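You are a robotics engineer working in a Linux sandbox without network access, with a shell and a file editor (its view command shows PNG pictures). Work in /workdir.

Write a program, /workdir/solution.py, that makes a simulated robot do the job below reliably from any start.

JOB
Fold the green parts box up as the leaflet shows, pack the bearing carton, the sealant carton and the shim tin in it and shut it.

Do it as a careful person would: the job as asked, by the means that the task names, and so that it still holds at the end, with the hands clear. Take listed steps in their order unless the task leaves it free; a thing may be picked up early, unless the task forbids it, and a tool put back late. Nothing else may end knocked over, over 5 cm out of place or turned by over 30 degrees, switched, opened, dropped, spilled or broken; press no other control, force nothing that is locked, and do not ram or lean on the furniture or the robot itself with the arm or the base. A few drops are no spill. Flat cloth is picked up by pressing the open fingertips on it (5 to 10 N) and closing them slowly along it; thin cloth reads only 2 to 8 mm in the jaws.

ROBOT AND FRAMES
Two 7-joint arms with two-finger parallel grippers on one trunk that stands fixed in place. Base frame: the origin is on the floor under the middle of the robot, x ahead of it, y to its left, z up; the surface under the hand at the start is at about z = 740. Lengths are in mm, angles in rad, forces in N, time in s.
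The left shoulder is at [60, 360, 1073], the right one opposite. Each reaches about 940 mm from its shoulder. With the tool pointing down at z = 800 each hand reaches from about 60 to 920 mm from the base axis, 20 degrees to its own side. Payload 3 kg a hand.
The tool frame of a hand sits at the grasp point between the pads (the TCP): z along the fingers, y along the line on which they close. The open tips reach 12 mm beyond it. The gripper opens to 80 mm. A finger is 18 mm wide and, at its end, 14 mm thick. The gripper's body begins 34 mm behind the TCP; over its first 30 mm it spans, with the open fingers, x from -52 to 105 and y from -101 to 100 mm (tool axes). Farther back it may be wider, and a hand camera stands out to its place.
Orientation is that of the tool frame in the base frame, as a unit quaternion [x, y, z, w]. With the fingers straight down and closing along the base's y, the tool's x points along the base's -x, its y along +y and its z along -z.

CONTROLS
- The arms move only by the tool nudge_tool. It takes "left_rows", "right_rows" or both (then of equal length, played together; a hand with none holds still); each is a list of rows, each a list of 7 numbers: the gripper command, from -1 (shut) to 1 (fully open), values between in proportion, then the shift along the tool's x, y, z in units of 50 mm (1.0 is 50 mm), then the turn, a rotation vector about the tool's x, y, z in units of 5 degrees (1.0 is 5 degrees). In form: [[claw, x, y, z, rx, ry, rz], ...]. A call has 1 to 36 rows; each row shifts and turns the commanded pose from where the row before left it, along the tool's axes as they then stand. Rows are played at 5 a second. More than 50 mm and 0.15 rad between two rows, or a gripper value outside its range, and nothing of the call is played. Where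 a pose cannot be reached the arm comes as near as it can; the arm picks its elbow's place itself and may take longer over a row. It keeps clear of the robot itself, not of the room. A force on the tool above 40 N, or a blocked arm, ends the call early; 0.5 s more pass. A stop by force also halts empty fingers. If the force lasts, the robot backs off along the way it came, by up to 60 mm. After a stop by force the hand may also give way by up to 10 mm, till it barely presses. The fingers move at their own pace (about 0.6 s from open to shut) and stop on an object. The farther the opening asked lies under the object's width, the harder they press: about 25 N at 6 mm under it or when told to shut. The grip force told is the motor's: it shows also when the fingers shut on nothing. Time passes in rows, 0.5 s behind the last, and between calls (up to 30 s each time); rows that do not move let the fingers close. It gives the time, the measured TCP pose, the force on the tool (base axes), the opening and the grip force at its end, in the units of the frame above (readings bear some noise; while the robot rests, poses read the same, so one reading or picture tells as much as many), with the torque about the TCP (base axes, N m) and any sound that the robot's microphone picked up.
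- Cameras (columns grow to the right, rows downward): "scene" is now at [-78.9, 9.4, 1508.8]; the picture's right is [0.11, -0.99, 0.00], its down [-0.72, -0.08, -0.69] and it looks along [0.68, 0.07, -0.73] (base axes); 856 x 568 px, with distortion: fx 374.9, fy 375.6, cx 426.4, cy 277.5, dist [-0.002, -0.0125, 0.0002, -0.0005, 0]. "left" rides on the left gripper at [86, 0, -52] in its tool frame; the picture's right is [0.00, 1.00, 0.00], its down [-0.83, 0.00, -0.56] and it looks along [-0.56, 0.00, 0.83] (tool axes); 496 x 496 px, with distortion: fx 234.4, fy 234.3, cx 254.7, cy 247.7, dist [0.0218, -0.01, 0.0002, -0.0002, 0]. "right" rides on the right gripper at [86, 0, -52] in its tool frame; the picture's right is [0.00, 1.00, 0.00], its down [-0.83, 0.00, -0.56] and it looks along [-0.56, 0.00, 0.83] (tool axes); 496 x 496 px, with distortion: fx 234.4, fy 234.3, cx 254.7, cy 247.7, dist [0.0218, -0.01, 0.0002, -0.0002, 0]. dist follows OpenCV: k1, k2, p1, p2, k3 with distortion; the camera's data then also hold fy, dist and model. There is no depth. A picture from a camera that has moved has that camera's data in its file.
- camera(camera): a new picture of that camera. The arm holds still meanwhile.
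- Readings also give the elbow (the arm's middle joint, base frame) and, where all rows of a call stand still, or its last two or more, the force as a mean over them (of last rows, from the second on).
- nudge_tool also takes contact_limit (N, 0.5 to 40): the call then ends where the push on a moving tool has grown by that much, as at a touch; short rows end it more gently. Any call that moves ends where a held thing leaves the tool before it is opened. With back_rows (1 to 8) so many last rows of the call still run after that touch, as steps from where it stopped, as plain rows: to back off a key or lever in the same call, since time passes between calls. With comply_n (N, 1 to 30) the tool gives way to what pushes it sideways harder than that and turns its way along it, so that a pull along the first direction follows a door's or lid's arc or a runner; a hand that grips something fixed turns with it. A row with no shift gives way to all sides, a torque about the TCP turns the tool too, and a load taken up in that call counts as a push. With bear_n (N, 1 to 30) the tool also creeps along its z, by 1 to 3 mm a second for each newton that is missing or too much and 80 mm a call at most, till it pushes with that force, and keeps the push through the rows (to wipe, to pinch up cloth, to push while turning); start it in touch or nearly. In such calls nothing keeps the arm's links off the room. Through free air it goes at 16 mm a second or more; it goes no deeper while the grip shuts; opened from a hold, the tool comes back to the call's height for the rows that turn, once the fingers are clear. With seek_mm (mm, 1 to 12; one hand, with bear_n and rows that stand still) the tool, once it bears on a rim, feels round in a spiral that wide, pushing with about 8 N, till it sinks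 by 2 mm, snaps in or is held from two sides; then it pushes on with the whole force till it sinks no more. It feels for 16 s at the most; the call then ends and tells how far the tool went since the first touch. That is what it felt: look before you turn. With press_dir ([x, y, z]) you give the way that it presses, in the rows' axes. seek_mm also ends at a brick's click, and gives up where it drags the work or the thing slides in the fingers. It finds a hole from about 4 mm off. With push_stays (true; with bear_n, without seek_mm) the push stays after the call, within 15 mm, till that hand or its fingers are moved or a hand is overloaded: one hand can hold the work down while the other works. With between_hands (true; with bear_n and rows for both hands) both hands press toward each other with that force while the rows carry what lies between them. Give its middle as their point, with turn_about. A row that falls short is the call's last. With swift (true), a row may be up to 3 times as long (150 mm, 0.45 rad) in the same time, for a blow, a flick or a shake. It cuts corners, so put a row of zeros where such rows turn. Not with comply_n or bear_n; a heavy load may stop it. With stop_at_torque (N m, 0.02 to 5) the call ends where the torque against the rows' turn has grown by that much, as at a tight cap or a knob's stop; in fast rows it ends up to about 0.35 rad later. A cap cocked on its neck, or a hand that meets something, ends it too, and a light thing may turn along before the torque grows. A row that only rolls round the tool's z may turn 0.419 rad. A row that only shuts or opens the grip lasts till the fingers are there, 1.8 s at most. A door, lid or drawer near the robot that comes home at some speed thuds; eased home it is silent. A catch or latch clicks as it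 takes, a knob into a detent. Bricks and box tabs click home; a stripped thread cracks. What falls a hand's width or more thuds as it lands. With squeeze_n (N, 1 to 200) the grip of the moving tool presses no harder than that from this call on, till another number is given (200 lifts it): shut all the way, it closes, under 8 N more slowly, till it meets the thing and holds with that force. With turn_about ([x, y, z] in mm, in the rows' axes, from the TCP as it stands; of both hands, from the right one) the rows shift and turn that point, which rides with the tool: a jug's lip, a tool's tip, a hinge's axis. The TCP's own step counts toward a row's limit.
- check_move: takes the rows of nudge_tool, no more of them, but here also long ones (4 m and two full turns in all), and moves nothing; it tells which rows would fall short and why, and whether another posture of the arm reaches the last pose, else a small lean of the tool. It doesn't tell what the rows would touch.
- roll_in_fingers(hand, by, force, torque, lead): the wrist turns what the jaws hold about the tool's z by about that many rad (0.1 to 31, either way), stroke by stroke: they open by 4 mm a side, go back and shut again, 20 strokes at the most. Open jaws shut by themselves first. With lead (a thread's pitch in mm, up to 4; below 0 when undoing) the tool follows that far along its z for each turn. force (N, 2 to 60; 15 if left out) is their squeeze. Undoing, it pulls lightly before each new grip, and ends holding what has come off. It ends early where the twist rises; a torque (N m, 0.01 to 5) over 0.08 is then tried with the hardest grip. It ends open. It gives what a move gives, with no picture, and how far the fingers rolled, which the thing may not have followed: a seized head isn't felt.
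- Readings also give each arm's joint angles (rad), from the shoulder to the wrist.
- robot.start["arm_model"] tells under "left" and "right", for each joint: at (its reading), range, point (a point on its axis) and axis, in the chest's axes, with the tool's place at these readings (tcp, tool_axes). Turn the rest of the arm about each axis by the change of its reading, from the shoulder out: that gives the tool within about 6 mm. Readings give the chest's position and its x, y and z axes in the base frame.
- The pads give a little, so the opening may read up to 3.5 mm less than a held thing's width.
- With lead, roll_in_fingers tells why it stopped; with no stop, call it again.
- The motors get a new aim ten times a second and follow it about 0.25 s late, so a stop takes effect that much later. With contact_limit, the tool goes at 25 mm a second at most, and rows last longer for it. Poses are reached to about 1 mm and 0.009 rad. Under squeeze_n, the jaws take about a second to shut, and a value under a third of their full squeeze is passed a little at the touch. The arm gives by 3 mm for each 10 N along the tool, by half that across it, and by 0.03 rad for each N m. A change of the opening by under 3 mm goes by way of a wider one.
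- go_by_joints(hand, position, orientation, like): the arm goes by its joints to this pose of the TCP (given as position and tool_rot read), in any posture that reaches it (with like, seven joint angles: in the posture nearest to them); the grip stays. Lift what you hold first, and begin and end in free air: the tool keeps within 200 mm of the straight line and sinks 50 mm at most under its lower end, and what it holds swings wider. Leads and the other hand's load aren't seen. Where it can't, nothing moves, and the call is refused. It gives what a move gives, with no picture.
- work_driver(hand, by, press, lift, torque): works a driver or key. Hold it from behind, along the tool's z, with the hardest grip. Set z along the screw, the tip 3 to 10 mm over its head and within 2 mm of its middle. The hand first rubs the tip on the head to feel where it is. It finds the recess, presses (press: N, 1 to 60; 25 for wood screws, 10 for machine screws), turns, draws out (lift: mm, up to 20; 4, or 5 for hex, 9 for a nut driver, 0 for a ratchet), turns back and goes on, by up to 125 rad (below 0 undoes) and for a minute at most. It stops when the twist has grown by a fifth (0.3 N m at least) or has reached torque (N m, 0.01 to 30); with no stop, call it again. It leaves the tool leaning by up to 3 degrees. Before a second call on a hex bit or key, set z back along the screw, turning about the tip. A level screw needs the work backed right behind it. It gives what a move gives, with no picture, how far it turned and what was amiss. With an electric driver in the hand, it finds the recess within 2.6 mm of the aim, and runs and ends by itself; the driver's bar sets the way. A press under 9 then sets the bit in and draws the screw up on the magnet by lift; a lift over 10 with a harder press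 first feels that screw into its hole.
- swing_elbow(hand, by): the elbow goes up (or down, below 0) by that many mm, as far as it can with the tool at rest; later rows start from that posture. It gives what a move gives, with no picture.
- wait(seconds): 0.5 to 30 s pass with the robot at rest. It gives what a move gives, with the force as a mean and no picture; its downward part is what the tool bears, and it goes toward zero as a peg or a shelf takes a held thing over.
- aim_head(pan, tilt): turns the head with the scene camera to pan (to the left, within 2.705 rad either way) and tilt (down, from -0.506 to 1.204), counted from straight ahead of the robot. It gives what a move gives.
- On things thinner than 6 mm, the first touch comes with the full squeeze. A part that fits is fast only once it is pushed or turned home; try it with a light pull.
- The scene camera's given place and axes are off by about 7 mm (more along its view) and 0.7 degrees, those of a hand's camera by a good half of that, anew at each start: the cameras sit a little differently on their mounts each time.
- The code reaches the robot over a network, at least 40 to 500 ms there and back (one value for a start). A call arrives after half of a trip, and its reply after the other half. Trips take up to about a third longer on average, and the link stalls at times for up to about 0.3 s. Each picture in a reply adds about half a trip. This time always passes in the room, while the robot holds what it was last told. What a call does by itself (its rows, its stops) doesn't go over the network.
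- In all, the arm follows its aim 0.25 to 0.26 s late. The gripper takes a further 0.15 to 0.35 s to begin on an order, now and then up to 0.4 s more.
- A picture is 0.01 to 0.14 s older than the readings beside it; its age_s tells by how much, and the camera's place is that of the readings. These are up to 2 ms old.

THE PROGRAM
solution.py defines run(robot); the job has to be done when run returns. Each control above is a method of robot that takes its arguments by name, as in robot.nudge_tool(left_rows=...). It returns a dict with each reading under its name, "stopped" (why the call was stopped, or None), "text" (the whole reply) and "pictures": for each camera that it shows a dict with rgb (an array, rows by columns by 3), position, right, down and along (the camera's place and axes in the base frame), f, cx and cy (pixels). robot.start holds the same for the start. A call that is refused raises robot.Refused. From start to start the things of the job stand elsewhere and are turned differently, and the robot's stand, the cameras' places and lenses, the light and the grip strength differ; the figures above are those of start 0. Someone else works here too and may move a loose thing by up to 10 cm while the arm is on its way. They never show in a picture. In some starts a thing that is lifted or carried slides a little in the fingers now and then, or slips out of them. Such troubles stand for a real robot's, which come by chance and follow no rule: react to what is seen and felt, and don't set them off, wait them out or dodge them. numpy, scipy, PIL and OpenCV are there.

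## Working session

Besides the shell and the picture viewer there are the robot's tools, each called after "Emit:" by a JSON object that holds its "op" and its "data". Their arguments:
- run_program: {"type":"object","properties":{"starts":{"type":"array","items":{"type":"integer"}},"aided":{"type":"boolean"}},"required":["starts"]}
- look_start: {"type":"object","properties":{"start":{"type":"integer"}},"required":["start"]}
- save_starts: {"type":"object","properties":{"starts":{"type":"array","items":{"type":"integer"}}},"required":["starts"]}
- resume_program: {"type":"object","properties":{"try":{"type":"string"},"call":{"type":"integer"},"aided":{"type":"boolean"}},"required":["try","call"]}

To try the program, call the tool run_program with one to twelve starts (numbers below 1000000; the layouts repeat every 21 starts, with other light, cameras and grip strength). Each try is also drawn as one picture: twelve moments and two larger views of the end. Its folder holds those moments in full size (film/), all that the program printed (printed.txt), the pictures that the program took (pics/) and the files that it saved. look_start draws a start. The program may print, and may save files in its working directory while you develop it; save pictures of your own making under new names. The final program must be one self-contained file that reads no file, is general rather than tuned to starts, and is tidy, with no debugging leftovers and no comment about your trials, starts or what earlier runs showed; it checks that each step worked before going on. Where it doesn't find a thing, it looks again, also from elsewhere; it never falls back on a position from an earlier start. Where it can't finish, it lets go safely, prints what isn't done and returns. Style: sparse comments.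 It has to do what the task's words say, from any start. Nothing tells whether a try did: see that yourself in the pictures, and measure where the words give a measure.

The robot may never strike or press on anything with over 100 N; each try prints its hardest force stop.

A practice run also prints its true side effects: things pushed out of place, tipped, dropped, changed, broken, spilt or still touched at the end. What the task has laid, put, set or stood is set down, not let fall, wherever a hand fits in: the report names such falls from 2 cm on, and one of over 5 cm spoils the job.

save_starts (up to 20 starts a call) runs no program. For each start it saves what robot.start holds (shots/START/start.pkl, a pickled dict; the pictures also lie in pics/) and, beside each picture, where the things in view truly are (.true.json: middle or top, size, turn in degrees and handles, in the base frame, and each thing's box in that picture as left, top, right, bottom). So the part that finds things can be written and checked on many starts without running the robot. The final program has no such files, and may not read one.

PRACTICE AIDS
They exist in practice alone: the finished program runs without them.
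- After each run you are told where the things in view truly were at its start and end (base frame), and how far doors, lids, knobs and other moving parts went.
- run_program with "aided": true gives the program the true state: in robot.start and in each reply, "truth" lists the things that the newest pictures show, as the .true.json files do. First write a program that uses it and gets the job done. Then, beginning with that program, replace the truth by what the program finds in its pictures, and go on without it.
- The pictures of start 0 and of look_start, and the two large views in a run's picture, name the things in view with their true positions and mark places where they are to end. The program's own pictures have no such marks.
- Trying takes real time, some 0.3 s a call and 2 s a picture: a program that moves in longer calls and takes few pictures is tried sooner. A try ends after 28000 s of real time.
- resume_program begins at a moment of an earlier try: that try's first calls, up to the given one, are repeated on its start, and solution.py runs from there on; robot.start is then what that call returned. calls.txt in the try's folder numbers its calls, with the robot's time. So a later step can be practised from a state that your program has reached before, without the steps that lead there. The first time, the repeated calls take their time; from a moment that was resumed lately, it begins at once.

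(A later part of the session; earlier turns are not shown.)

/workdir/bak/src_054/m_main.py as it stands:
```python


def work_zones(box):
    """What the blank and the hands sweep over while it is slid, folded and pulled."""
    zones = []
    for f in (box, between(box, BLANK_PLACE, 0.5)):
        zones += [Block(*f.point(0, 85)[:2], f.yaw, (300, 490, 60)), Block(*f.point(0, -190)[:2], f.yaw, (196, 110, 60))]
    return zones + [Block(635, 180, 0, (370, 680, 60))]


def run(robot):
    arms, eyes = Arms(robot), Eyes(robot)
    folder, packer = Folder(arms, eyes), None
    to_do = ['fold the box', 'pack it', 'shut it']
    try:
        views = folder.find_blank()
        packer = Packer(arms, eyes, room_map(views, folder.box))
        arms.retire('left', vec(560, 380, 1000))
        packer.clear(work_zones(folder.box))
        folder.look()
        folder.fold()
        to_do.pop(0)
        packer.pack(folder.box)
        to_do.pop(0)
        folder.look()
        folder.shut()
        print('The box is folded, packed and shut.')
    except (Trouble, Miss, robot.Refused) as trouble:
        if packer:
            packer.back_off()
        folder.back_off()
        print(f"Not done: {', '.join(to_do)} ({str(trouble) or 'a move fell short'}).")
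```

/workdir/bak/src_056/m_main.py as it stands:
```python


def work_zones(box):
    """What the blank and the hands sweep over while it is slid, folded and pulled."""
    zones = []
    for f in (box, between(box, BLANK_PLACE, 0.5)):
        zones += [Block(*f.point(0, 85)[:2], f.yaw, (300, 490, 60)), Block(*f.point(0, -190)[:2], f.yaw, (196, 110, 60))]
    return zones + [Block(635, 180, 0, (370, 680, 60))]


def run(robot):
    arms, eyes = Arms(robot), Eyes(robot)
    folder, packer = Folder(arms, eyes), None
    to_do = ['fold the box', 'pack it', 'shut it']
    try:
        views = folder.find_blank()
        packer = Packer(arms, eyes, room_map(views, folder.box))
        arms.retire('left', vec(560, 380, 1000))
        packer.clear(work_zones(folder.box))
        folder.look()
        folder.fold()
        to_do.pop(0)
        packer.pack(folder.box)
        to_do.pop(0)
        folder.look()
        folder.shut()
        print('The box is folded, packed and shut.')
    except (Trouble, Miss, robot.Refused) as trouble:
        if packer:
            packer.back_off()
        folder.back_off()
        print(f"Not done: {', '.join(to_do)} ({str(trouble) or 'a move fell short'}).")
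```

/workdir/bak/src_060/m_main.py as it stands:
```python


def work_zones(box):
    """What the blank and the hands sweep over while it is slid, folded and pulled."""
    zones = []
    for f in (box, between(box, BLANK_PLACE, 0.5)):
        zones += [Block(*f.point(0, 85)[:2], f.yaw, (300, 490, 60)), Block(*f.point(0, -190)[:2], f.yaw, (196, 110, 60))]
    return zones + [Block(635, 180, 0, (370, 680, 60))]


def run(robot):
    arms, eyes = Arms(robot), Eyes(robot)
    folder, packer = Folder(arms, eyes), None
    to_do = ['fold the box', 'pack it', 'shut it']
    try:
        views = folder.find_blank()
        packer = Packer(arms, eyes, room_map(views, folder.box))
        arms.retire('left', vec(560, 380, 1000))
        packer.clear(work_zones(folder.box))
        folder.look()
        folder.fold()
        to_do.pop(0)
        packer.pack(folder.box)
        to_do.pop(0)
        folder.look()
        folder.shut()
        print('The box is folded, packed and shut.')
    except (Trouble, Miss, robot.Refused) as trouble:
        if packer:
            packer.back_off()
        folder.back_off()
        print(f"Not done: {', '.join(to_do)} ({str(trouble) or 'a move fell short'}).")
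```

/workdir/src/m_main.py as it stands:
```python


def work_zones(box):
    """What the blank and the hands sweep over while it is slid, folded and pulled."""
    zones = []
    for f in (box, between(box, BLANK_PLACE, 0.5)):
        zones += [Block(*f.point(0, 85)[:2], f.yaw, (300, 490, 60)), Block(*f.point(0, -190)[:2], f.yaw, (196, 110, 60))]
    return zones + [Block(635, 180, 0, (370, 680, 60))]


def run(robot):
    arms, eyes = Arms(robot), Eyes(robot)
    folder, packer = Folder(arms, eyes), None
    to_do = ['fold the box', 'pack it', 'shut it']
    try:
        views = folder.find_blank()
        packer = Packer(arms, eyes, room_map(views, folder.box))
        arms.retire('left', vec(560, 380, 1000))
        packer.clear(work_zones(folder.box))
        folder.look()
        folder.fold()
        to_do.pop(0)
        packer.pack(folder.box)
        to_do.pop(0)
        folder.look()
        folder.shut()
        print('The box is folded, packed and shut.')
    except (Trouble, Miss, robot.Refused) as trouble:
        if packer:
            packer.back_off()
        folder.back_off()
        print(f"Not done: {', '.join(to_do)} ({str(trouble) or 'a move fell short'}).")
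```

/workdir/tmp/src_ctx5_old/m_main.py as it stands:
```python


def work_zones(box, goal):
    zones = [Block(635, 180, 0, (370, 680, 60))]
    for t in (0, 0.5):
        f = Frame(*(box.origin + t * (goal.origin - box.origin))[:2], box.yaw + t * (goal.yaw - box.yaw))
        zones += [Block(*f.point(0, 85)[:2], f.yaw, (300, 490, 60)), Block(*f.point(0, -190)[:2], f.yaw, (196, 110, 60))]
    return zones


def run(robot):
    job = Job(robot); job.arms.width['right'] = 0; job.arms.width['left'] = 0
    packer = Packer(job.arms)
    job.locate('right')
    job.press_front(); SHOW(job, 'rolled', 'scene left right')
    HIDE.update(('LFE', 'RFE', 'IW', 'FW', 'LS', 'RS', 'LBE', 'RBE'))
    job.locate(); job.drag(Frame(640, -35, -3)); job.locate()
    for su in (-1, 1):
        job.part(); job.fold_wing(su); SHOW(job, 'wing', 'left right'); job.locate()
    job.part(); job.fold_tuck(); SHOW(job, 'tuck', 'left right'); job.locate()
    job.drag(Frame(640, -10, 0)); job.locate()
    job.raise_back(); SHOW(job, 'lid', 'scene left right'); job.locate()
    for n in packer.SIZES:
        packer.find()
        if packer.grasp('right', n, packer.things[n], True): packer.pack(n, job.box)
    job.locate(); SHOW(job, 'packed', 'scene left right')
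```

```bash
cd /workdir; cat src/b_see.py src/z_dbg.py
```

```text
def mirrored(half):
    return half + [(-u, v) for u, v in half[::-1]]


def cut_pattern():
    """The flat blank. For each panel: its parent, a point on its crease, the way it runs from there, its outline."""
    panels = {
        'floor': (None, (0, 0), (0, 1), mirrored([(91.5, -96.5), (91.5, 96.5)])),
        'front': ('floor', (0, -96.5), (0, -1), mirrored([(92.5, -96.5), (92.5, -149.5)])),
        'top': ('front', (0, -149.5), (0, -1), mirrored([(88.5, -149.5), (88.5, -156.2)])),
        'inner': ('top', (0, -156.2), (0, -1), mirrored([(87.2, -156.2), (87.2, -207.6), (66, -207.6), (66, -210.6), (34, -210.6), (34, -207.6)])),
        'back': ('floor', (0, 96.5), (0, 1), mirrored([(92.5, 96.5), (92.5, 149.6)])),
        'lid': ('back', (0, 149.6), (0, 1), mirrored([(87.4, 149.6), (87.4, 332.5)])),
        'flap': ('lid', (0, 332.5), (0, 1), mirrored([(82, 332.5), (70, 376.6)])),
    }
    for su in (-1, 1):
        panels['side', su] = ('floor', (su * 91.5, 0), (su, 0), [(su * u, v) for u, v in ((91.5, -93), (144.1, -93), (144.1, 93), (91.5, 93))])
        wing = (87.4, 156), (102.4, 161), (117.4, 178), (131.4, 206), (131.4, 308), (87.4, 325)
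        panels['wing', su] = ('lid', (su * 87.4, 0), (su, 0), [(su * u, v) for u, v in wing])
        for sv in (-1, 1):
            ear = (95, 93), (142.3, 93), (142.3, 134), (131.7, 153.2), (95, 153.2)
            panels['ear', su, sv] = (('side', su), (0, sv * 93), (0, sv), [(su * u, sv * v) for u, v in ear])
    return panels


class Card:
    """The blank as hinged panels. A state is x, y, yaw and then each crease's angle."""
    PANELS = cut_pattern()
    NAMES = list(PANELS)

    def __init__(self):
        self.planes, samples = [], []
        for k, (_, crease, way, outline) in enumerate(self.PANELS.values()):
            outline = np.array(outline, float)
            self.planes.append(ConvexHull(outline).equations)
            sense = np.sign(cv2.contourArea(outline.astype(np.float32), True))
            for a, b in zip(outline, np.roll(outline, -1, axis=0)):
                length = np.linalg.norm(b - a)
                along = (b - a) / length
                out = sense * vec(along[1], -along[0])
                for t in np.linspace(2.5, length - 2.5, int(length / 5)) * (length > 10):
                    p = a + t * along
                    samples += [(k, (*p, z), (*along, 0), (*out, 0), (0, 0, z - 1.5), not self.covers(p + 0.5 * out)) for z in (0, 3)] if length > 10 else []
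        self.panel, self.point, self.along, self.out, self.face, self.cut = map(np.array, zip(*samples))

    def covers(self, p):
        return any(cv2.pointPolygonTest(np.float32(outline), tuple(p), False) > 0 for *_, outline in self.PANELS.values())

    def place(self, state):
        Rs, ts = [turn(UP, state[2]).as_matrix()], [vec(*state[:2], TABLE)]
        for (parent, crease, way, _), angle in zip(list(self.PANELS.values())[1:], state[3:]):
            k, R, pivot = self.NAMES.index(parent), turn((way[1], -way[0], 0), angle).as_matrix(), vec(*crease, 1.5)
            Rs.append(Rs[k] @ R)
            ts.append(ts[k] + Rs[k] @ (pivot - R @ pivot))
        return np.array(Rs), np.array(ts)

    def points(self, state, pick, offset=0):
        Rs, ts = self.place(state)
        return np.einsum('nij,nj->ni', Rs[self.panel[pick]], self.point[pick] + offset) + ts[self.panel[pick]]

    def visible(self, state, view, pick, anywhere=False):
        """Those of the picked rim points at which the camera should see the green end."""
        Rs, ts = self.place(state)
        eyes = np.einsum('kji,kj->ki', Rs, view.position - ts)
        sight = eyes[self.panel[pick]] - self.point[pick]
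        span = np.linalg.norm(sight, axis=1)
        facing = (sight * self.face[pick]).sum(axis=1) > 0.1 * span
        cut_shows = self.cut[pick] & (3 * view.picture['f'] * (sight * self.out[pick]).sum(axis=1) > 0.8 * span ** 2)
        pick, cut_shows = pick[facing], cut_shows[facing]

        def met(offset, nearest):
            P, hits = self.points(state, pick, offset), np.zeros(len(pick), bool)
            for k, (R, t, eye, planes) in enumerate(zip(Rs, ts, eyes, self.planes)):
                Q = (P - t) @ R
                share = (1.5 - Q[:, 2]) / (eye[2] - Q[:, 2] + 1e-9)
                hit = Q[:, :2] + share[:, None] * (eye[:2] - Q[:, :2])
                hits |= (self.panel[pick] != k) & (share > nearest) & (share < 1) & ((hit @ planes[:, :2].T + planes[:, 2]).max(axis=1) < 1.5)
            return hits
        out = self.out[pick]
        bare = ~met(3.5 * out, -np.inf) | (cut_shows & ~met(2 * out - self.face[pick], -0.002))
        return pick[bare & ~met(0, 0.002) & (anywhere | view.shows(self.points(state, pick)))]


class View:
    def __init__(self, camera, picture, mount):
        self.camera, self.picture, self.mount = camera, picture, mount
        self.position = vec(*picture['position'])
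        self.axes = np.array([picture[k] for k in ('right', 'down', 'along')], float)
        self.rgb = cv2.GaussianBlur(np.float32(picture['rgb']), (0, 0), 0.7)
        # Hues are measured against the bench's wood, so that light and colour cast drop out.
        r, g, b = cv2.split(np.log(self.rgb + 8))
        warm, yellow = r - g, g - b
        wood = (warm > 0.02) & (warm < 0.45) & (yellow > 0.15) & (yellow < 0.7)
        warm0, yellow0, light0 = [np.median(c[wood]) for c in (warm, yellow, g)] if wood.mean() > 0.02 else (0.15, 0.27, 5)
        warm, yellow, light = warm - warm0, yellow - yellow0, g - light0

        def over(*terms):
            return np.clip(0.5 + 6 * np.minimum.reduce(terms), 0, 1)
        self.green = np.clip(np.minimum((-warm - 0.12) / 0.3, (yellow + 0.3) / 0.15), 0, 1)
        orange = np.maximum(over(warm - 0.25, yellow - 0.02), over(warm - 0.11, yellow + 0.2 - 0.33 * warm, warm - yellow - 0.06))
        self.colours = {'orange': orange, 'red': over(warm - 0.16, 0.3 * warm - yellow - 0.21), 'blue': over(-warm - 0.2, -yellow - 0.38),
                        'white': over(-yellow - 0.12, 0.3 - np.abs(warm + 0.14), light + 0.5)}

    def rays(self, P):
        c = Rot.from_rotvec(np.radians(self.mount[3:])).apply((P - self.position) @ self.axes.T - self.mount[:3])
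        return np.clip(c[:, :2] / np.maximum(c[:, 2:], 1e-3), -2, 2)

    def pixels(self, P):
        pic, (x, y) = self.picture, self.rays(P).T
        k1, k2, p1, p2, k3 = pic.get('dist', (0,) * 5)
        r = x * x + y * y
        s = 1 + r * (k1 + r * (k2 + r * k3))
        return np.stack([pic['f'] * (x * s + 2 * p1 * x * y + p2 * (r + 2 * x * x)) + pic['cx'],
                         pic.get('fy', pic['f']) * (y * s + p1 * (r + 2 * y * y) + 2 * p2 * x * y) + pic['cy']], axis=1)

    def shows(self, P):
        """Within the picture and, for a hand's camera, not behind the open fingers."""
        (x, y), q = self.rays(P).T, self.pixels(P)
        inside = (q > 4).all(axis=1) & (q < vec(*self.green.shape[::-1]) - 5).all(axis=1) & (np.hypot(x, y) < 1.5)
        return inside & ((self.camera == 'scene') | (y < np.interp(np.abs(x), [0.32, 0.34, 0.68, 1.1], [0.88, 0.26, 0.26, 0.6])))

    def sample(self, image, q):
        return map_coordinates(image, [q[..., 1], q[..., 0]], order=1, mode='nearest')

    def border(self, q, normal, window):
        """How far along each normal the green ends (pixels); nan where it doesn't within the window."""
        steps = np.arange(-window - 2, window + 2.1, 0.5)
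        line = q[:, None] + steps[:, None] * normal[:, None]
        green, tint = self.sample(self.green, line), self.sample(self.rgb[..., 1] - self.rgb[..., 0], line)
        drop = (tint[:, :-2] - tint[:, 2:])[:, 3:-3]
        ends = (green[:, :-8] > 0.6) & (np.minimum(green[:, 6:-2], green[:, 8:]) < 0.4)
        ends &= (drop >= np.roll(drop, 1, axis=1)) & (drop >= np.roll(drop, -1, axis=1)) & (drop > 1.5)
        ends[:, [0, -1]] = False
        i, rows = np.argmin(np.where(ends, np.abs(steps[4:-4]), np.inf), axis=1), np.arange(len(q))
        a, b, c = drop[rows, i - 1], drop[rows, i], drop[rows, (i + 1) % drop.shape[1]]
        return np.where(ends[rows, i], steps[4:-4][i] + 0.25 * (a - c) / np.minimum(a - 2 * b + c, -1e-6), np.nan)


class BoxFinder:
    """Fits the hinged panels to the rims of the green in the pictures."""

    def __init__(self):
        self.card = Card()
        self.state = np.zeros(2 + len(Card.NAMES))

    def index(self, name):
        return 2 + Card.NAMES.index(name)

    def __getitem__(self, name):
        return self.state[self.index(name)]

    def __setitem__(self, name, angle):
        self.state[self.index(name)] = angle

    def match(self, state, view, window, pick=None):
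        card = self.card
        pick = card.visible(state, view, np.arange(len(card.cut)) if pick is None else pick)
        q = view.pixels(card.points(state, pick))
        along = view.pixels(card.points(state, pick, card.along[pick])) - q
        normal = np.stack([along[:, 1], -along[:, 0]], axis=1) / np.linalg.norm(along, axis=1, keepdims=True)
        normal *= np.sign(((view.pixels(card.points(state, pick, card.out[pick])) - q) * normal).sum(axis=1, keepdims=True))
        return pick, q, normal, view.border(q, normal, window)

    def search(self, views, reach, step, spin, turn_step):
        """Try a grid of places and turns for the one with green just inside the rims and none just outside."""
        card, state = self.card, self.state
        centre = Frame(*state[:3]).point(0, 85)
        shifts = np.array([(x, y, 0) for x, y in product(np.arange(-reach, reach + 1, step), repeat=2)], float)
        spins = np.arange(-spin, spin + 0.1, turn_step)
        score = np.zeros((len(spins), len(shifts)))
        for view in views:
            pick = card.visible(state, view, np.arange(len(card.cut)), anywhere=True)[::3]
            for sign, (i, angle) in product((1, -1), enumerate(spins)):
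                P = turn(UP, angle).apply(card.points(state, pick, -sign * (step * 0.7 + 2) * card.out[pick]) - centre) + centre
                q = view.pixels((P + shifts[:, None]).reshape(-1, 3))
                score[i] += sign * view.sample(view.green, q).reshape(len(shifts), -1).sum(axis=1)
        i, j = np.unravel_index(score.argmax(), score.shape)
        state[:2] = (centre + shifts[j] + turn(UP, spins[i]).apply(Frame(*state[:3]).origin - centre))[:2]
        state[2] += spins[i]

    def swing(self, views, names, options):
        """Set these creases to that of the options which the rims beyond them agree with best."""
        card, ks = self.card, [self.index(name) for name in names]
        state = self.state.copy()
        state[ks] += 10
        rim = np.flatnonzero(np.linalg.norm(card.points(state, slice(None)) - card.points(self.state, slice(None)), axis=1) > 1.5)
        options, scores = [self.state[ks], *options], []
        for state[ks] in options:
            scores.append(sum(np.nan_to_num(1 - (self.match(state, v, 3, rim)[3] / 3.5) ** 2, nan=-0.6).sum() for v in views))
        scores[0] += 3
        self.state[ks] = options[int(np.argmax(scores))]

    def refine(self, views, windows=(7, 4, 3, 3), mounts=()):
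        """Least squares on the state, and on the cameras' mounts if these are given. Returns the share of the rim that fits."""
        n = len(self.state)
        x = prior = np.concatenate([self.state, np.zeros(6 * len(mounts))])
        spread = np.array([50, 50, 20] + [2.5 if abs(self[k]) > 0.5 and k != 'top' else 0.01 for k in Card.NAMES[1:]] + [3, 3, 3, 0.4, 0.4, 0.4] * len(mounts))
        for window in windows:
            matches = []
            for view in views:
                pick, q, normal, off = self.match(x[:n], view, window)
                ok = np.isfinite(off)
                matches.append((view, pick[ok], q[ok] + off[ok, None] * normal[ok], normal[ok]))

            def errors(x):
                for mount, values in zip(mounts, x[n:].reshape(-1, 6)):
                    mount[:] = values
                P = self.card.points(x[:n], slice(None))
                return np.concatenate([((v.pixels(P[pick]) - q) * normal).sum(axis=1) for v, pick, q, normal in matches] + [(x - prior) / spread])
            x = least_squares(errors, x, bounds=(prior - 4 * spread, prior + 4 * spread), loss='soft_l1', f_scale=0.7, x_scale=spread, max_nfev=7).x
            errors(x)
        self.state = x[:n]
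        seen = np.concatenate([np.abs(self.match(self.state, view, 2)[3]) < 1.4 for view in views])
        return seen.mean() if len(seen) > 40 else 0


THINGS = {'bearing carton': ((52, 52, 19), 'blue'), 'sealant carton': ((115, 32, 21), 'orange'), 'shim tin': ((53, 53, 19), 'red')}
BENCH = np.stack(np.meshgrid(np.arange(440, 1100, 4.0), np.arange(-520, 760, 4.0), [TABLE], indexing='ij'), axis=-1)[:, :, 0]


def from_above(view, image, height=0):
    """The image laid onto a level plane over the bench; nan where the view doesn't reach."""
    P = BENCH.reshape(-1, 3) + height * UP
    return np.where(view.shows(P), view.sample(image, view.pixels(P)), np.nan).reshape(BENCH.shape[:2])


def outline(name, margin, n=28):
    """Points round a thing's top; for the tin, round its label."""
    ring = np.stack([cosd(np.arange(n) * 360 / n), sind(np.arange(n) * 360 / n)], axis=1)
    if name == 'shim tin':
        return ring * (22 + margin)
    return ring / np.abs(ring).max(axis=1, keepdims=True) * (vec(*THINGS[name][0][:2]) / 2 + margin)


def likeness(view, name, poses, margin):
    """How well the thing's colours fill its top and end at its rim, for each (x, y, floor, yaw, pitch, roll); 1 at best."""
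    (_, _, height), colour = THINGS[name]
    own = view.colours[colour]
    body = own if name == 'shim tin' else np.maximum(own, view.colours['white'])
    axes = Rot.from_euler('ZYX', poses[:, 3:], degrees=True).inv().as_matrix()

    def read(image, points, z):
        P = (np.insert(points, 2, z - height / 2, axis=1) @ axes + poses[:, None, :3] + (TABLE + height / 2) * UP).reshape(-1, 3)
        return np.where(view.shows(P), view.sample(image, view.pixels(P)), 0.4 * (image is body)).reshape(len(poses), -1)
    inner, outer = outline(name, -margin), outline(name, margin)
    beyond = np.minimum(read(body, outer, 0), read(body, outer, height))
    filled = np.mean([read(body, inner, z) for z in ([height, height, 3] if name == 'sealant carton' else [height])], axis=(0, 2))
    tint = read(own, np.concatenate([inner * 0.5, inner * 0.85]), height).mean(axis=1)
    return (filled - beyond.mean(axis=1)) * np.minimum(tint / 0.2, 1)


def find_thing(view, name, floor=0):
    """(likeness, x, y, floor, yaw) of the best match in this view for the thing lying flat."""
    (length, width, height), colour = THINGS[name]
    tinted = cv2.blur(np.nan_to_num(from_above(view, view.colours[colour], floor + height)), (9, 9)) > 0.12
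    yaws = [0] if name == 'shim tin' else np.arange(0, 90 if length == width else 180, 12)
    seeds = np.array([(x, y, floor, yaw, 0, 0) for x, y, _ in BENCH[::2, ::2][tinted[::2, ::2]] for yaw in yaws])
    steps = np.array(list(product(range(-4, 5), range(-4, 5), [0], range(-4, 5) if len(yaws) > 1 else [0], [0], [0])))
    found = [(0, 0, 0, 0, 0)]
    if len(seeds):
        scores = np.concatenate([likeness(view, name, part, 5) for part in np.array_split(seeds, len(seeds) // 4000 + 1)])
        while len(found) < 4 and scores.max() > 0.3:
            best = seeds[scores.argmax()]
            scores[np.linalg.norm(seeds[:, :2] - best[:2], axis=1) < 40] = 0
            for shift, spin, margin in ((3, 3, 4), (1, 1.5, 2)):
                poses = best + steps * (shift, shift, 0, spin, 0, 0)
                fine, wide = likeness(view, name, poses, margin), likeness(view, name, poses, 3.5)
                best = np.average(poses, axis=0, weights=np.exp(40 * (fine + wide - (fine + wide).max())))
            found.append((wide.max(), *best[:4]))
    return max(found)


def survey_thing(views, name):
    """The same from several views, for a thing that may lean or lie on another."""
    def agreement(poses, margin):
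        return np.sort([likeness(view, name, poses, margin) for view in views], axis=0)[-3:].mean(axis=0)
    draw, found = np.random.default_rng(0), []
    for _, x, y, _, yaw in sorted(find_thing(view, name, floor) for view in views for floor in (0, 24))[-3:]:
        pose, spread = vec(x, y, 12, yaw, 0, 0), np.diag(vec(14, 14, 12, 10, 16, 12) ** 2)
        for margin in (6, 6, 5, 5, 4, 3, 2.5, 2.5):
            poses = draw.multivariate_normal(pose, spread, 900)
            best = poses[np.argsort(agreement(poses, margin))[-50:]]
            pose, spread = best.mean(axis=0), 2 * np.cov(best.T)
        found.append((agreement(pose[None], 3.5)[0], *pose[:4]))
    return max(found)


def room_map(views, box):
    """How far each spot of the bench is from anything big and white or green that isn't the blank: the leaflets."""
    maps = np.array([from_above(v, np.maximum(v.colours['white'], v.green)) for v in views])
    solid = np.nansum(maps, axis=0) > 0.5 * np.maximum(np.isfinite(maps).sum(axis=0), 1)
    u, v, _ = box.local(BENCH.reshape(-1, 3)).T
    solid &= ((np.abs(u) > 160) | (v < -225) | (v > 392)).reshape(solid.shape) & (BENCH[..., 0] > 800)
    _, labels, stats, _ = cv2.connectedComponentsWithStats(cv2.morphologyEx(np.uint8(solid), cv2.MORPH_OPEN, np.ones((7, 7))))
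    return 4 * cv2.distanceTransform(np.uint8((labels == 0) | (stats[labels, 4] < 300)), cv2.DIST_L2, 3).clip(0, 500)


class Eyes:
    def __init__(self, robot):
        self.robot = robot
        self.mounts = {camera: np.zeros(6) for camera in (*HANDS, 'scene')}

    def views(self, *cameras):
        return [View(c, self.robot.camera(camera=c)['pictures'][c], self.mounts[c]) for c in cameras]


np.set_printoptions(precision=1, suppress=True, linewidth=200)
import json, pickle, traceback
DBG = {'truth': {}, 'n': 0}
import builtins
def print(*a, **k):
    with open('dbg.txt', 'a') as f: builtins.print(*a, **k, file=f)
    if a and str(a[0]).startswith(('Not done', 'The box')): builtins.print(*a)
ABBR = {'front': 'front wall', 'top': 'wall top', 'inner': 'inner wall', 'back': 'back wall', 'lid': 'lid', 'flap': 'lid flap'}
for _s, _n in ((-1, 'left'), (1, 'right')):
    ABBR.update({('side', _s): _n + ' side', ('wing', _s): _n + ' lid wing', ('ear', _s, 1): _n + ' back ear', ('ear', _s, -1): _n + ' front ear'})
ab = lambda n: ''.join(w[0] for w in n.split()).upper()


def _note(self, r, old=Arms.note):
    old(self, r)
    open('log.txt', 'a').write(json.dumps({k: (v if isinstance(v, (str, float, int, type(None))) else list(v)) for k, v in r.items() if k not in ('pictures', 'truth', 'chest axes')}) + '\n')
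    known = ('stops so far', 't:', 'left_', 'right_', 'chest', 'head', 'left joints', 'right joints')
    for l in r['text'].split('\n'):
        if not l.startswith(known) and 'as much as was asked' not in l and 'held thing' not in l: print('  ! t%.0f' % r['t'], l[:150])
Arms.note = _note


def _views(self, *cams):
    out = []
    for c in cams:
        r = self.robot.camera(camera=c)
        DBG['truth'].update({x['name'].replace('green parts box ', ''): x for x in r.get('truth', [])})
        out.append(View(c, r['pictures'][c], self.mounts[c]))
    DBG['views'] = DBG.get('views', [])[-5:] + out
    return out
Eyes.views = _views


def _refine(self, views, *a, old=BoxFinder.refine, **k):
    before = self.state.copy()
    q = old(self, views, *a, **k)
    DBG['q'] = q; DBG['last'] = views
    return q
BoxFinder.refine = _refine


def REPORT(self, tag, before):
    T, f = DBG['truth'], self.fit
    b = T.get('green parts box')
    DBG['n'] += 1
    pickle.dump(dict(tag=tag, before=before, after=f.state.copy(), truth=dict(T), views=[(v.camera, {**v.picture, 'rgb': cv2.imencode('.png', v.picture['rgb'])[1]}, v.mount.copy()) for v in DBG['last']]), open('look%02d.pkl' % DBG['n'], 'wb'))
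    s = ' '.join(f"{ab(ABBR[n])}={f[n]:.0f}" + (f"/{T[ABBR[n]]['now']:.0f}" if ABBR[n] in T else '') for n in Card.NAMES[1:]
                 if n in tag or (n == 'back' and 'lid' in tag) or (ABBR[n] in T and abs(T[ABBR[n]]['now'] - f[n]) > 4))
    print('t%.0f L%d q%.2f' % (self.arms.reply['t'], DBG['n'], DBG['q']), f.state[:3], 'err', f.state[:3] - [*b['centre'][:2], b['yaw']] if b else '', s)


def _look(self, *creases, old=Folder.look):
    DBG['truth'] = {}; before = self.fit.state.copy()
    try:
        old(self, *creases)
    except Trouble:
        print('  LOOK FAILED')
        raise
    finally:
        REPORT(self, creases, before)
Folder.look = _look


def _find_blank(self, old=Folder.find_blank):
    try:
        return old(self)
    finally:
        REPORT(self, (), self.fit.state.copy()); print('  mounts', *[np.round(m, 2).tolist() for m in list(self.eyes.mounts.values())[:2]])
Folder.find_blank = _find_blank


def _sight(self, view, name, *a, old=Packer.sight):
    ok = old(self, view, name, *a)
    T = DBG['truth'].get(name)
    if not ok: print('  unseen', name, '%.2f' % find_thing(view, name)[0], T and T['centre'])
    elif T:
        t = self.things[name]; e = np.append(t.origin[:2] - T['centre'][:2], wrap(t.yaw - T['yaw'], 0, 90) * (name != 'shim tin'))
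        if np.abs(e).max() > 4: print('  off', name, e)
    return ok
Packer.sight = _sight


def _take(self, hand, name, *a, old=Packer.take):
    g = old(self, hand, name, *a)
    print('t%.0f take' % self.arms.reply['t'], name[:4], hand, g and '%s lean %s' % (g[0], yaw_and_lean(hand, g[1])[1]), '%.1f' % self.arms.opening(hand))
    return g
Packer.take = _take


def _bring(self, hand, name, path, old=Packer.bring):
    ok = old(self, hand, name, path); print('  brought', ok, path[-1][0]); return ok
Packer.bring = _bring


def _bear(self, hand, pusher, path, force, old=Folder.bear_along):
    try:
        old(self, hand, pusher, path, force)
    finally:
        pass
Folder.bear_along = _bear


def _miss(self, *a):
    print('  MISS', [(f.name, f.lineno) for f in traceback.extract_stack()[-5:-1]])
Miss.__init__ = _miss


def _lean(self, hand, force, old=Arms.lean_on):
    old(self, hand, force); print('  lean %.0f z%.1f w%.1f' % (self.force(hand)[2], self.pose(hand)[0][2], self.opening(hand)), self.clicks, end='')
Arms.lean_on = _lean


def SHOW(job, tag='', cams='scene'):
    DBG['truth'] = {}
    job.eyes.views(*cams.split()); T = DBG['truth']
    b = T.get('green parts box', {})
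    print(tag, FORCE(job, 'left'), FORCE(job, 'right'), *[int(x) for x in b.get('centre', [])], b.get('yaw'), b.get('tilt') or '', ' '.join(f"{ab(n)}={t['now']:.1f}" for n, t in T.items() if ab(n) in ('BW', 'L', 'LF', 'LLW', 'RLW')))


def FORCE(job, h):
    return job.box.R.inv().apply(job.arms.force(h))


def _pinit(self, *a, old=Packer.__init__):
    old(self, *a); DBG['packer'] = self
Packer.__init__ = _pinit


def _report(self, tag, before, old=REPORT):
    old(self, tag, before)
    P = DBG.get('packer')
    json.dump(dict(t=self.arms.reply['t'], state=self.fit.state.tolist(), mounts={k: v.tolist() for k, v in self.eyes.mounts.items()}, clicks=self.arms.clicks,
                   things={n: [*t.origin[:2], t.yaw, t.floor] for n, t in (P.things if P else {}).items()}), open('state%02d.json' % DBG['n'], 'w'), default=float)
REPORT = _report


def ANG(job, tag, names, cams='scene', hand='right'):
    DBG['truth'] = {}
    job.eyes.views(*cams.split()); T = DBG['truth']
    print(tag, FORCE(job, hand), 'w%.1f' % job.arms.opening(hand), ' '.join(f"{ab(n)}={t['now']:.0f}" for n, t in T.items() if ab(n) in names.split()))


def _survey(self, views, name, old=Packer.survey):
    ok = old(self, views, name); t = self.things.get(name); T = DBG['truth'].get(name)
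    print('  survey', name[:4], ok, t and vec(*t.origin[:2], t.floor, t.yaw), T and (T['centre'], T['yaw'], T.get('tilt')))
    return ok
Packer.survey = _survey
```

```bash
cd /workdir; cat tmp/mock.py tmp/mocklib.py tmp/mc.py tmp/t18.py tmp/e7.py tmp/res.py
```

```text
from lib import *
exec(''.join(open('/workdir/src/'+f).read() for f in ('c_fold.py','d_pack.py','m_main.py')))
def SHOW(*a): pass
import inspect,kin,os
GAP=os.environ.get('GAP'); CACHE={}; GAPS={}
class Rob:
    class Refused(Exception): pass
    def __init__(s,i):
        s.i=i; T=truth(i); s.T=T; s.t=0; s.calls=0; s.bad=set(); s.moves=[]
        s.P={'left':(vec(480,293,998),DOWN),'right':(vec(648,-197,1003),DOWN)}; s.w={'left':80,'right':80}; s.f={h:[0,0,0] for h in HANDS}
        s.items={n:[*T[n]['centre'][:2],T[n]['yaw']] for n in THINGS}; s.held=None; s.start=s.rep()
    def rep(s,**k):
        r=dict(text='',stopped=None,t=s.t,**k)
        for h in HANDS: r.update({h+'_position':s.P[h][0].tolist(),h+'_tool_rot':s.P[h][1].as_quat().tolist(),h+'_grip_width':s.w[h],h+'_force':s.f[h],h+'_joint angles':[0]*7})
        return r
    def check(s,k,names):
        P=dict(s.P); n=len(k.get('left_rows') or k.get('right_rows'))
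        for i in range(n):
            for h in HANDS:
                if k.get(h+'_rows'):
                    r=k[h+'_rows'][i]; p,R=P[h]; P[h]=(p+R.apply(vec(*r[1:4])*50),R*Rot.from_rotvec(np.radians(vec(*r[4:])*5)))
            if np.linalg.norm(P['left'][0]-P['right'][0])>420 or (i%2 and i<n-1): continue
            S=[]
            for h in HANDS:
                key=(h,*np.round(P[h][0]/3),*np.round(P[h][1].as_rotvec()*40))
                if key not in CACHE: CACHE[key]=kin.spheres(h,kin.ik(h,*P[h],0.2)[0])
                S.append(CACHE[key])
            a,b=S; g=(np.linalg.norm(a[:,None,:3]-b[None,:,:3],axis=2)-a[:,None,3]-b[None,:,3]).min()
            who=tuple([x for x in names if x not in('play','go','fly','must','shift','<lambda>','achieve','stay','grip')][:3])
            GAPS[who]=min(GAPS.get(who,(999,)),(g,s.calls,i,str(P['left'][0]),str(P['right'][0])))
    def wait(s,seconds): s.t+=seconds; return s.rep(heard='click, click')
    def nudge_tool(s,**k):
        s.calls+=1; names=[f.function for f in inspect.stack()[1:9]]
        if GAP: s.check(k,names)
        for h in HANDS:
            rows=k.get(h+'_rows')
            if not rows: continue
            assert 1<=len(rows)<=36; n=len(rows)
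            for r in rows:
                assert np.linalg.norm(r[1:4])<=1 and np.radians(np.linalg.norm(r[4:])*5)<=0.15 and -1<=r[0]<=1,(r,names)
                p,R=s.P[h]; s.P[h]=(p+R.apply(vec(*r[1:4])*50),R*Rot.from_rotvec(np.radians(vec(*r[4:])*5)))
                p,R=s.P[h]; axis=R.apply(UP); d=np.append(SHOULDER[h],1073)-(p-207*axis); al=d@axis
                e=np.hypot(al,np.linalg.norm(d-al*axis)-88)-719
                roll=wrap(yaw_and_lean(h,R)[0]-np.degrees(np.arctan2(-d[1],-d[0]))-(45 if h=='right' else -45))
                who=[x for x in names if x not in('play','go','fly','must','shift','<lambda>','achieve','stay','grip')][:2]
                if e>0 or abs(roll)>158: s.bad.add((h[0],*who,'reach' if e>0 else 'roll'))
            s.w[h]=(r[0]+1)*40
            s.f[h]=[0,0,k['bear_n']] if k.get('push_stays') else [0,0,35] if 'lean_on' in names else [0,0,0]
            if r[0]==-1:
                if 'take' in names and not s.held:
                    nm=min(s.items,key=lambda n:np.linalg.norm(s.items[n][:2]-p[:2])); it=s.items[nm]
                    s.held=(h,nm,R.inv().apply(vec(*it[:2],750)-p),it[2]-yaw_and_lean(h,R)[0],R,it[2]); s.moves.append(h[0]+nm[2]+'%.0f'%np.linalg.norm(yaw_and_lean(h,R)[1]))
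                if s.held and s.held[0]==h:
                    s.w[h]=THINGS[s.held[1]][0][1]; s.items[s.held[1]]=[*(p+R.apply(s.held[2]))[:2],s.held[5]+np.degrees((R*s.held[4].inv()).as_rotvec()[2])]
                if 'drag' in names or 'lock_front' in names: s.w[h]=9
                if 'raise_back' in names and h=='left': s.w[h]=2.5
            elif s.held and s.held[0]==h: s.held=None
        s.t+=n*0.2+1
        return s.rep()
def fb(self):
    r=self.arms.robot; b=r.T['green parts box']; self.fit.state[:3]=*b['centre'][:2],b['yaw']
    return [view(p) for p in sorted(glob.glob(f'shots/{r.i}/pics/*.png')) if 'scene' not in p]
Folder.find_blank=fb
Eyes.views=lambda self,*c:[None]*len(c)
BoxFinder.search=BoxFinder.swing=lambda *a:None; BoxFinder.refine=lambda *a:1
def sight(self,view,name,least=0):
    it=self.arms.robot.items[name]; self.things[name]=thing_at(name,*it,3*self.in_tray(vec(*it[:2],740))); return True
Packer.sight=sight
for i in map(int,sys.argv[1:]) if sys.argv[1:] else range(20):
    r=Rob(i); t=time.time(); print(i,end=' '); run(r); print('   ',r.calls,int(r.t),'%.0fs'%(time.time()-t),r.moves,sorted(r.bad))
for k,g in GAPS.items():
    if g[0]<20: print(k,int(g[0]),*g[1:])
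from lib import *
exec(''.join(open('/workdir/src/'+f).read() for f in ('c_fold.py','d_pack.py','m_main.py')))
def SHOW(*a): pass
import inspect,kin,os
GAP=os.environ.get('GAP'); CACHE={}; GAPS={}
class Rob:
    class Refused(Exception): pass
    def __init__(s,i):
        s.i=i; T=truth(i); s.T=T; s.t=0; s.calls=0; s.bad=set(); s.moves=[]
        s.P={'left':(vec(480,293,998),DOWN),'right':(vec(648,-197,1003),DOWN)}; s.w={'left':80,'right':80}; s.f={h:[0,0,0] for h in HANDS}
        s.items={n:[*T[n]['centre'][:2],T[n]['yaw']] for n in THINGS}; s.held=None; s.start=s.rep()
    def rep(s,**k):
        r=dict(text='',stopped=None,t=s.t,**k)
        for h in HANDS: r.update({h+'_position':s.P[h][0].tolist(),h+'_tool_rot':s.P[h][1].as_quat().tolist(),h+'_grip_width':s.w[h],h+'_force':s.f[h],h+'_joint angles':[0]*7})
        return r
    def check(s,k,names):
        P=dict(s.P); n=len(k.get('left_rows') or k.get('right_rows'))
        for i in range(n):
            for h in HANDS:
                if k.get(h+'_rows'):
                    r=k[h+'_rows'][i]; p,R=P[h]; P[h]=(p+R.apply(vec(*r[1:4])*50),R*Rot.from_rotvec(np.radians(vec(*r[4:])*5)))
            if np.linalg.norm(P['left'][0]-P['right'][0])>420 or (i%2 and i<n-1): continue
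            S=[]
            for h in HANDS:
                key=(h,*np.round(P[h][0]/3),*np.round(P[h][1].as_rotvec()*40))
                if key not in CACHE: CACHE[key]=kin.spheres(h,kin.ik(h,*P[h],0.2)[0])
                S.append(CACHE[key])
            a,b=S; g=(np.linalg.norm(a[:,None,:3]-b[None,:,:3],axis=2)-a[:,None,3]-b[None,:,3]).min()
            who=tuple([x for x in names if x not in('play','go','fly','must','shift','<lambda>','achieve','stay','grip')][:3])
            GAPS[who]=min(GAPS.get(who,(999,)),(g,s.calls,i,str(P['left'][0]),str(P['right'][0])))
    def wait(s,seconds): s.t+=seconds; return s.rep(heard='click, click')
    def nudge_tool(s,**k):
        s.calls+=1; names=[f.function for f in inspect.stack()[1:9]]
        if GAP: s.check(k,names)
        for h in HANDS:
            rows=k.get(h+'_rows')
            if not rows: continue
            assert 1<=len(rows)<=36; n=len(rows)
            for r in rows:
                assert np.linalg.norm(r[1:4])<=1 and np.radians(np.linalg.norm(r[4:])*5)<=0.15 and -1<=r[0]<=1,(r,names)
                p,R=s.P[h]; s.P[h]=(p+R.apply(vec(*r[1:4])*50),R*Rot.from_rotvec(np.radians(vec(*r[4:])*5)))
                p,R=s.P[h]; axis=R.apply(UP); d=np.append(SHOULDER[h],1073)-(p-207*axis); al=d@axis
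                e=np.hypot(al,np.linalg.norm(d-al*axis)-88)-719
                roll=wrap(yaw_and_lean(h,R)[0]-np.degrees(np.arctan2(-d[1],-d[0]))-(45 if h=='right' else -45))
                who=[x for x in names if x not in('play','go','fly','must','shift','<lambda>','achieve','stay','grip')][:2]
                if e>0 or abs(roll)>158: s.bad.add((h[0],*who,'reach' if e>0 else 'roll'))
            s.w[h]=(r[0]+1)*40
            s.f[h]=[0,0,k['bear_n']] if k.get('push_stays') else [0,0,35] if 'lean_on' in names else [0,0,0]
            if r[0]==-1:
                if 'take' in names and not s.held:
                    nm=min(s.items,key=lambda n:np.linalg.norm(s.items[n][:2]-p[:2])); it=s.items[nm]
                    s.held=(h,nm,R.inv().apply(vec(*it[:2],750)-p),it[2]-yaw_and_lean(h,R)[0],R,it[2]); s.moves.append(h[0]+nm[2]+'%.0f'%np.linalg.norm(yaw_and_lean(h,R)[1]))
                if s.held and s.held[0]==h:
                    s.w[h]=THINGS[s.held[1]][0][1]; s.items[s.held[1]]=[*(p+R.apply(s.held[2]))[:2],s.held[5]+np.degrees((R*s.held[4].inv()).as_rotvec()[2])]
                if 'drag' in names or 'lock_front' in names: s.w[h]=9
                if 'raise_back' in names and h=='left': s.w[h]=2.5
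            elif s.held and s.held[0]==h: s.held=None
        s.t+=n*0.2+1
        return s.rep()
def fb(self):
    r=self.arms.robot; b=r.T['green parts box']; self.fit.state[:3]=*b['centre'][:2],b['yaw']
    return [view(p) for p in sorted(glob.glob(f'shots/{r.i}/pics/*.png')) if 'scene' not in p]
Folder.find_blank=fb
Eyes.views=lambda self,*c:[None]*len(c)
BoxFinder.search=BoxFinder.swing=lambda *a:None; BoxFinder.refine=lambda *a:1
def sight(self,view,name,least=0):
    it=self.arms.robot.items[name]; self.things[name]=thing_at(name,*it,3*self.in_tray(vec(*it[:2],740))); return True
Packer.sight=sight
from mocklib import *
import io,contextlib
from multiprocessing import Pool
def one(seed):
    g=np.random.default_rng(seed); r=Rob(seed%20); arms=Arms(r); F=Folder(arms,Eyes(r)); V=F.find_blank()
    P=Packer(arms,Eyes(r),room_map(V,F.box)); tray=Frame(648,-35,0)
    r.items={n:list(Packer.STANDS[n]) for n in THINGS}; n=list(THINGS)[seed%3]
    while True:
        a=g.uniform(0,6.28); d=g.uniform(30,110); it=[r.items[n][0]+d*np.cos(a),r.items[n][1]+d*np.sin(a),r.items[n][2]+g.uniform(-45,45)]
        if seed%2: it=[g.uniform(590,720),g.uniform(-200,60),g.uniform(0,180)]
        t=thing_at(n,*it); rim=t.rim(); L=np.abs(tray.local(rim)[:,:2])
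        inside=(L<88).all(); out=((L[:,0]>95)|(L[:,1]>100)).all()
        if (inside or out) and rim[:,0].min()>540 and rim[:,1].min()>-298 and all(thing_at(m,*r.items[m]).gap(rim)>4 for m in THINGS if m!=n and not(inside)): break
    r.items[n]=it; it=np.round(it); t0=time.time()
    try: P.pack(tray); res='ok'
    except (Trouble,Miss) as e: res=str(e)
    edge=max(np.abs(tray.local(thing_at(m,*r.items[m]).rim())[:,:2]).max() for m in THINGS)
    return seed,n[:4],it,'in' if inside else 'out',res,int(edge),r.moves,int(time.time()-t0)
R=Pool(2).map(one,range(int(sys.argv[1]),int(sys.argv[2])))
for x in R:
    if x[4]!='ok' or x[5]>80: print(*x)
print(len(R),'bad',sum(x[4]!='ok' for x in R),'tmax',max(x[7] for x in R))
from lib import *
import os,re
from multiprocessing import Pool
new_find=find_thing
src=open('/workdir/tmp/b_old.py').read(); exec(src[src.index('def find_thing('):src.index('def room_map')].replace('def find_thing','def old_find'))
FN={'old':old_find,'new':new_find}
def job(a):
    p,M,T=a; v=view(p,M); out=[]
    for n in THINGS:
        if n not in T: continue
        vis=v.shows(np.array([[*T[n]['centre'][:2],750]])+turn(UP,T[n]['yaw']).apply(np.pad(outline(n,4),((0,0),(0,1))))).mean()
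        for k in sys.argv[1:]:
            t=time.time(); r=FN[k](v,n); span={'s':180,'b':90}[n[0]]
            e=np.array(r[1:])-[*T[n]['centre'][:2],T[n]['yaw']]; e[2]=wrap(e[2],0,span)*(n!='shim tin')
            out.append((p,n,k,r[0],*e,vis,time.time()-t))
    return out
J=[]
for run in sorted(glob.glob('/workdir/runs/054_start*')+glob.glob('/workdir/runs/056_start*')):
    st=int(run.split('start')[1])%21
    T=truth(st); d=load(run+'/look01.pkl'); M={**d['M'],'scene':np.zeros(6)}
    P=sorted(glob.glob(run+'/pics/*.png')); num=lambda p:int(os.path.basename(p)[:3])
    R=[p for p in P if 'right' in p]; L=[num(p) for p in P if 'left' in p]
    J+=[(p,M,T) for p in R[2:6] if num(p)<=20]+[(p,M,T) for p in P if 'scene' in p][:1]
    T2={}
    for k in range(5,10): T2.update({n:t for n,t in pickle.load(open(run+'/look%02d.pkl'%k,'rb'))['truth'].items() if n in THINGS})
    lone=[p for p in R if num(p)-1 not in L and num(p)>15]
    first=min(k for k in L if k>20)
    J+=[(p,M,T2) for p in [p for p in lone if num(p)<first][-1:]+[p for p in lone if num(p)>first][:1]+[p for p in R if num(p)>first][3:8:4]]
R=sum(Pool(2).map(job,J),[])
pickle.dump(R,open('/workdir/tmp/t18.pkl','wb'))
for k in sys.argv[1:]:
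  for n in THINGS:
    for cam in ('right','scene'):
        A=np.array([r[3:] for r in R if r[1]==n and r[2]==k and cam in r[0]]); ok=A[:,0]>(0.72 if cam=='right' else 0.5); d=np.hypot(A[:,1],A[:,2])
        print(k,n[:4],cam,len(A),'acc',ok.sum(),'err',np.percentile(d[ok],[50,90,100]) if ok.any() else '','yaw',np.percentile(abs(A[ok,3]),[90,100]) if ok.any() else '','n>8:',(d[ok]>8).sum(),'false max %.2f'%A[d>25,0].max(initial=0),'missed visible',((~ok)&(A[:,4]>0.99)).sum(),'t %.1f %.1f'%(A[:,5].mean(),A[:,5].max()))
  print([(r[0][18:-10],r[1][:4],round(float(r[3]),2),int(np.hypot(r[4],r[5])),round(float(r[7]),1)) for r in R if r[2]==k and 'right' in r[0] and (r[3]>0.72 and np.hypot(r[4],r[5])>8 or r[3]<=0.72 and r[7]>0.99)])
import builtins
def print(*a, **k): builtins.print(*a, **k)
def test(arms, eyes, folder, fit, packer):
    box = folder.box; packer.tray = box
    arms.retire('left', vec(520, 380, 1020))
    for name, u, v in DROPS:
        packer.find(); packer.fixed = []
        g = packer.take('right', name, True)
        high = TABLE + TIP + 8 + 69; R = box.tool(90)
        arms.play({'right': [(np.append(g[0][:2], high), g[1]), (np.append(box.point(u, v)[:2], high), R)]}, step=20, free=True)
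        arms.grip('right', 75); packer.held = None
        arms.retire('right', vec(640, -140, 1000)); DBG['truth'] = {}
        view, = eyes.views('right')
        T = DBG['truth'].get(name, {}); r = find_thing(view, name)
        print('DROP', name[:4], '%.2f' % r[0], box.local(vec(*r[1:3], 740))[:2], '%.0f' % r[3], 'true', T and (box.local(vec(*T['centre'])), T.get('yaw'), T.get('tilt')))
        old = Packer.put_in
        Packer.put_in = lambda self, n: old(self, n) if n == name else True
        packer.pack(box)
        Packer.put_in = old
DROPS = [('sealant carton', 40, -115), ('sealant carton', 40, -65), ('sealant carton', 40, -140)]
# usage: res.py RUN LOOKNUM CODEFILE  -> solution.py that resumes there
import sys,json,os
run,n,code=sys.argv[1],int(sys.argv[2]),sys.argv[3]
S=json.load(open(f'runs/{run}/state{n:02d}.json'))
calls=[l.split() for l in open(f'runs/{run}/calls.txt') if l[0].isdigit()]
c=min((c for c in calls if c[3]!='camera'),key=lambda c:abs(float(c[1])-S['t']))
os.system('sh build.sh')
open('solution.py','a').write(f'''

S = {S!r}
def run(robot):
    arms, eyes = Arms(robot), Eyes(robot)
    folder = Folder(arms, eyes); fit = folder.fit
    packer = Packer(arms, eyes, np.full(BENCH.shape[:2], 500.))
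    fit.state[:] = S['state']; arms.clicks = S['clicks']
    for k, v in S['mounts'].items(): eyes.mounts[k][:] = v
    packer.things = {{n: thing_at(n, *t) for n, t in S['things'].items()}}
    try:
        test(arms, eyes, folder, fit, packer)
    except (Trouble, Miss) as e:
        print('ENDED', repr(e))
'''+open(code).read())
print(run,c)
```

```bash
cd /workdir; (time python3 tmp/mock.py 0 1 2 3 4 5 6 7 8 9 > tmp/a.txt 2>&1 &) ; time python3 tmp/mock.py 10 11 12 13 14 15 16 17 18 19 > tmp/b.txt 2>&1; sleep 15; cat tmp/a.txt tmp/b.txt
```

```text
0 The box is folded, packed and shut.
    310 894 8s ['ra0', 'ra0', 'ri0', 'ra0', 'ra0', 'ri0'] []
1 The box is folded, packed and shut.
    295 865 11s ['ri0', 'ra0', 'ra0', 'ra0', 'ri0'] []
2 The box is folded, packed and shut.
    280 835 6s ['ra0', 'ra0', 'ra0', 'ri0'] []
3 The box is folded, packed and shut.
    295 869 8s ['ra0', 'ri35', 'ra0', 'ra0', 'ri0'] []
4 The box is folded, packed and shut.
    295 867 5s ['ra0', 'ra0', 'ra0', 'ra0', 'ri0'] []
5 The box is folded, packed and shut.
    310 903 8s ['ra0', 'ra0', 'ri40', 'ra0', 'ra0', 'ri0'] []
6 The box is folded, packed and shut.
    310 905 12s ['ra0', 'ra40', 'ri0', 'ra0', 'ra0', 'ri0'] []
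7 The box is folded, packed and shut.
    310 898 6s ['ra0', 'ra0', 'ri0', 'ra0', 'ra0', 'ri0'] []
8 The box is folded, packed and shut.
    310 903 7s ['ri0', 'ra0', 'ra0', 'ri0', 'ra5', 'ra0'] []
9 The box is folded, packed and shut.
    310 896 7s ['ra10', 'ra0', 'ri0', 'ra0', 'ra0', 'ri0'] []
10 The box is folded, packed and shut.
    295 862 18s ['ra0', 'ra28', 'ra0', 'ra0', 'ri0'] []
11 The box is folded, packed and shut.
    310 898 7s ['ra0', 'ra0', 'ri0', 'ra0', 'ra0', 'ri0'] []
12 The box is folded, packed and shut.
    310 894 6s ['ra0', 'ra0', 'ri0', 'ra0', 'ra0', 'ri0'] []
13 The box is folded, packed and shut.
    295 866 7s ['ri0', 'ra10', 'ra0', 'ra0', 'ri0'] []
14 The box is folded, packed and shut.
    295 865 8s ['ri0', 'ra0', 'ra0', 'ra0', 'ri0'] []
15 The box is folded, packed and shut.
    295 864 7s ['ra20', 'ra0', 'ra0', 'ra0', 'ri0'] []
16 The box is folded, packed and shut.
    310 900 6s ['ri20', 'ra0', 'ra0', 'ri0', 'ra5', 'ra0'] []
17 The box is folded, packed and shut.
    310 896 7s ['ra0', 'ra10', 'ri10', 'ra0', 'ra0', 'ri0'] []
18 The box is folded, packed and shut.
    310 905 16s ['ra0', 'ra40', 'ri10', 'ra0', 'ra0', 'ri0'] []
19 The box is folded, packed and shut.
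    295 865 6s ['ra0', 'ri0', 'ra0', 'ra0', 'ri0'] []
real	1m20.165s
user	1m17.428s
sys	0m0.924s

real	1m29.976s
user	1m27.660s
sys	0m0.690s
```

```bash
cd /workdir; time python3 tmp/mc.py 0 150
```

```text
multiprocessing.pool.RemoteTraceback: 
"""
Traceback (most recent call last):
  File "/workdir/tmp/mc.py", line 15, in one
    try: P.pack(tray); res='ok'
         ~~~~~~^^^^^^
  File "<string>", line 796, in pack
  File "<string>", line 590, in find
  File "<string>", line 565, in survey
  File "<string>", line 516, in survey_thing
  File "<string>", line 516, in <genexpr>
  File "<string>", line 493, in find_thing
AttributeError: 'NoneType' object has no attribute 'colours'
"""

The above exception was the direct cause of the following exception:

Traceback (most recent call last):
  File "/workdir/tmp/mc.py", line 19, in <module>
    R=Pool(2).map(one,range(int(sys.argv[1]),int(sys.argv[2])))
AttributeError: 'NoneType' object has no attribute 'colours'

real	1m33.465s
user	2m32.684s
sys	0m3.406s
```

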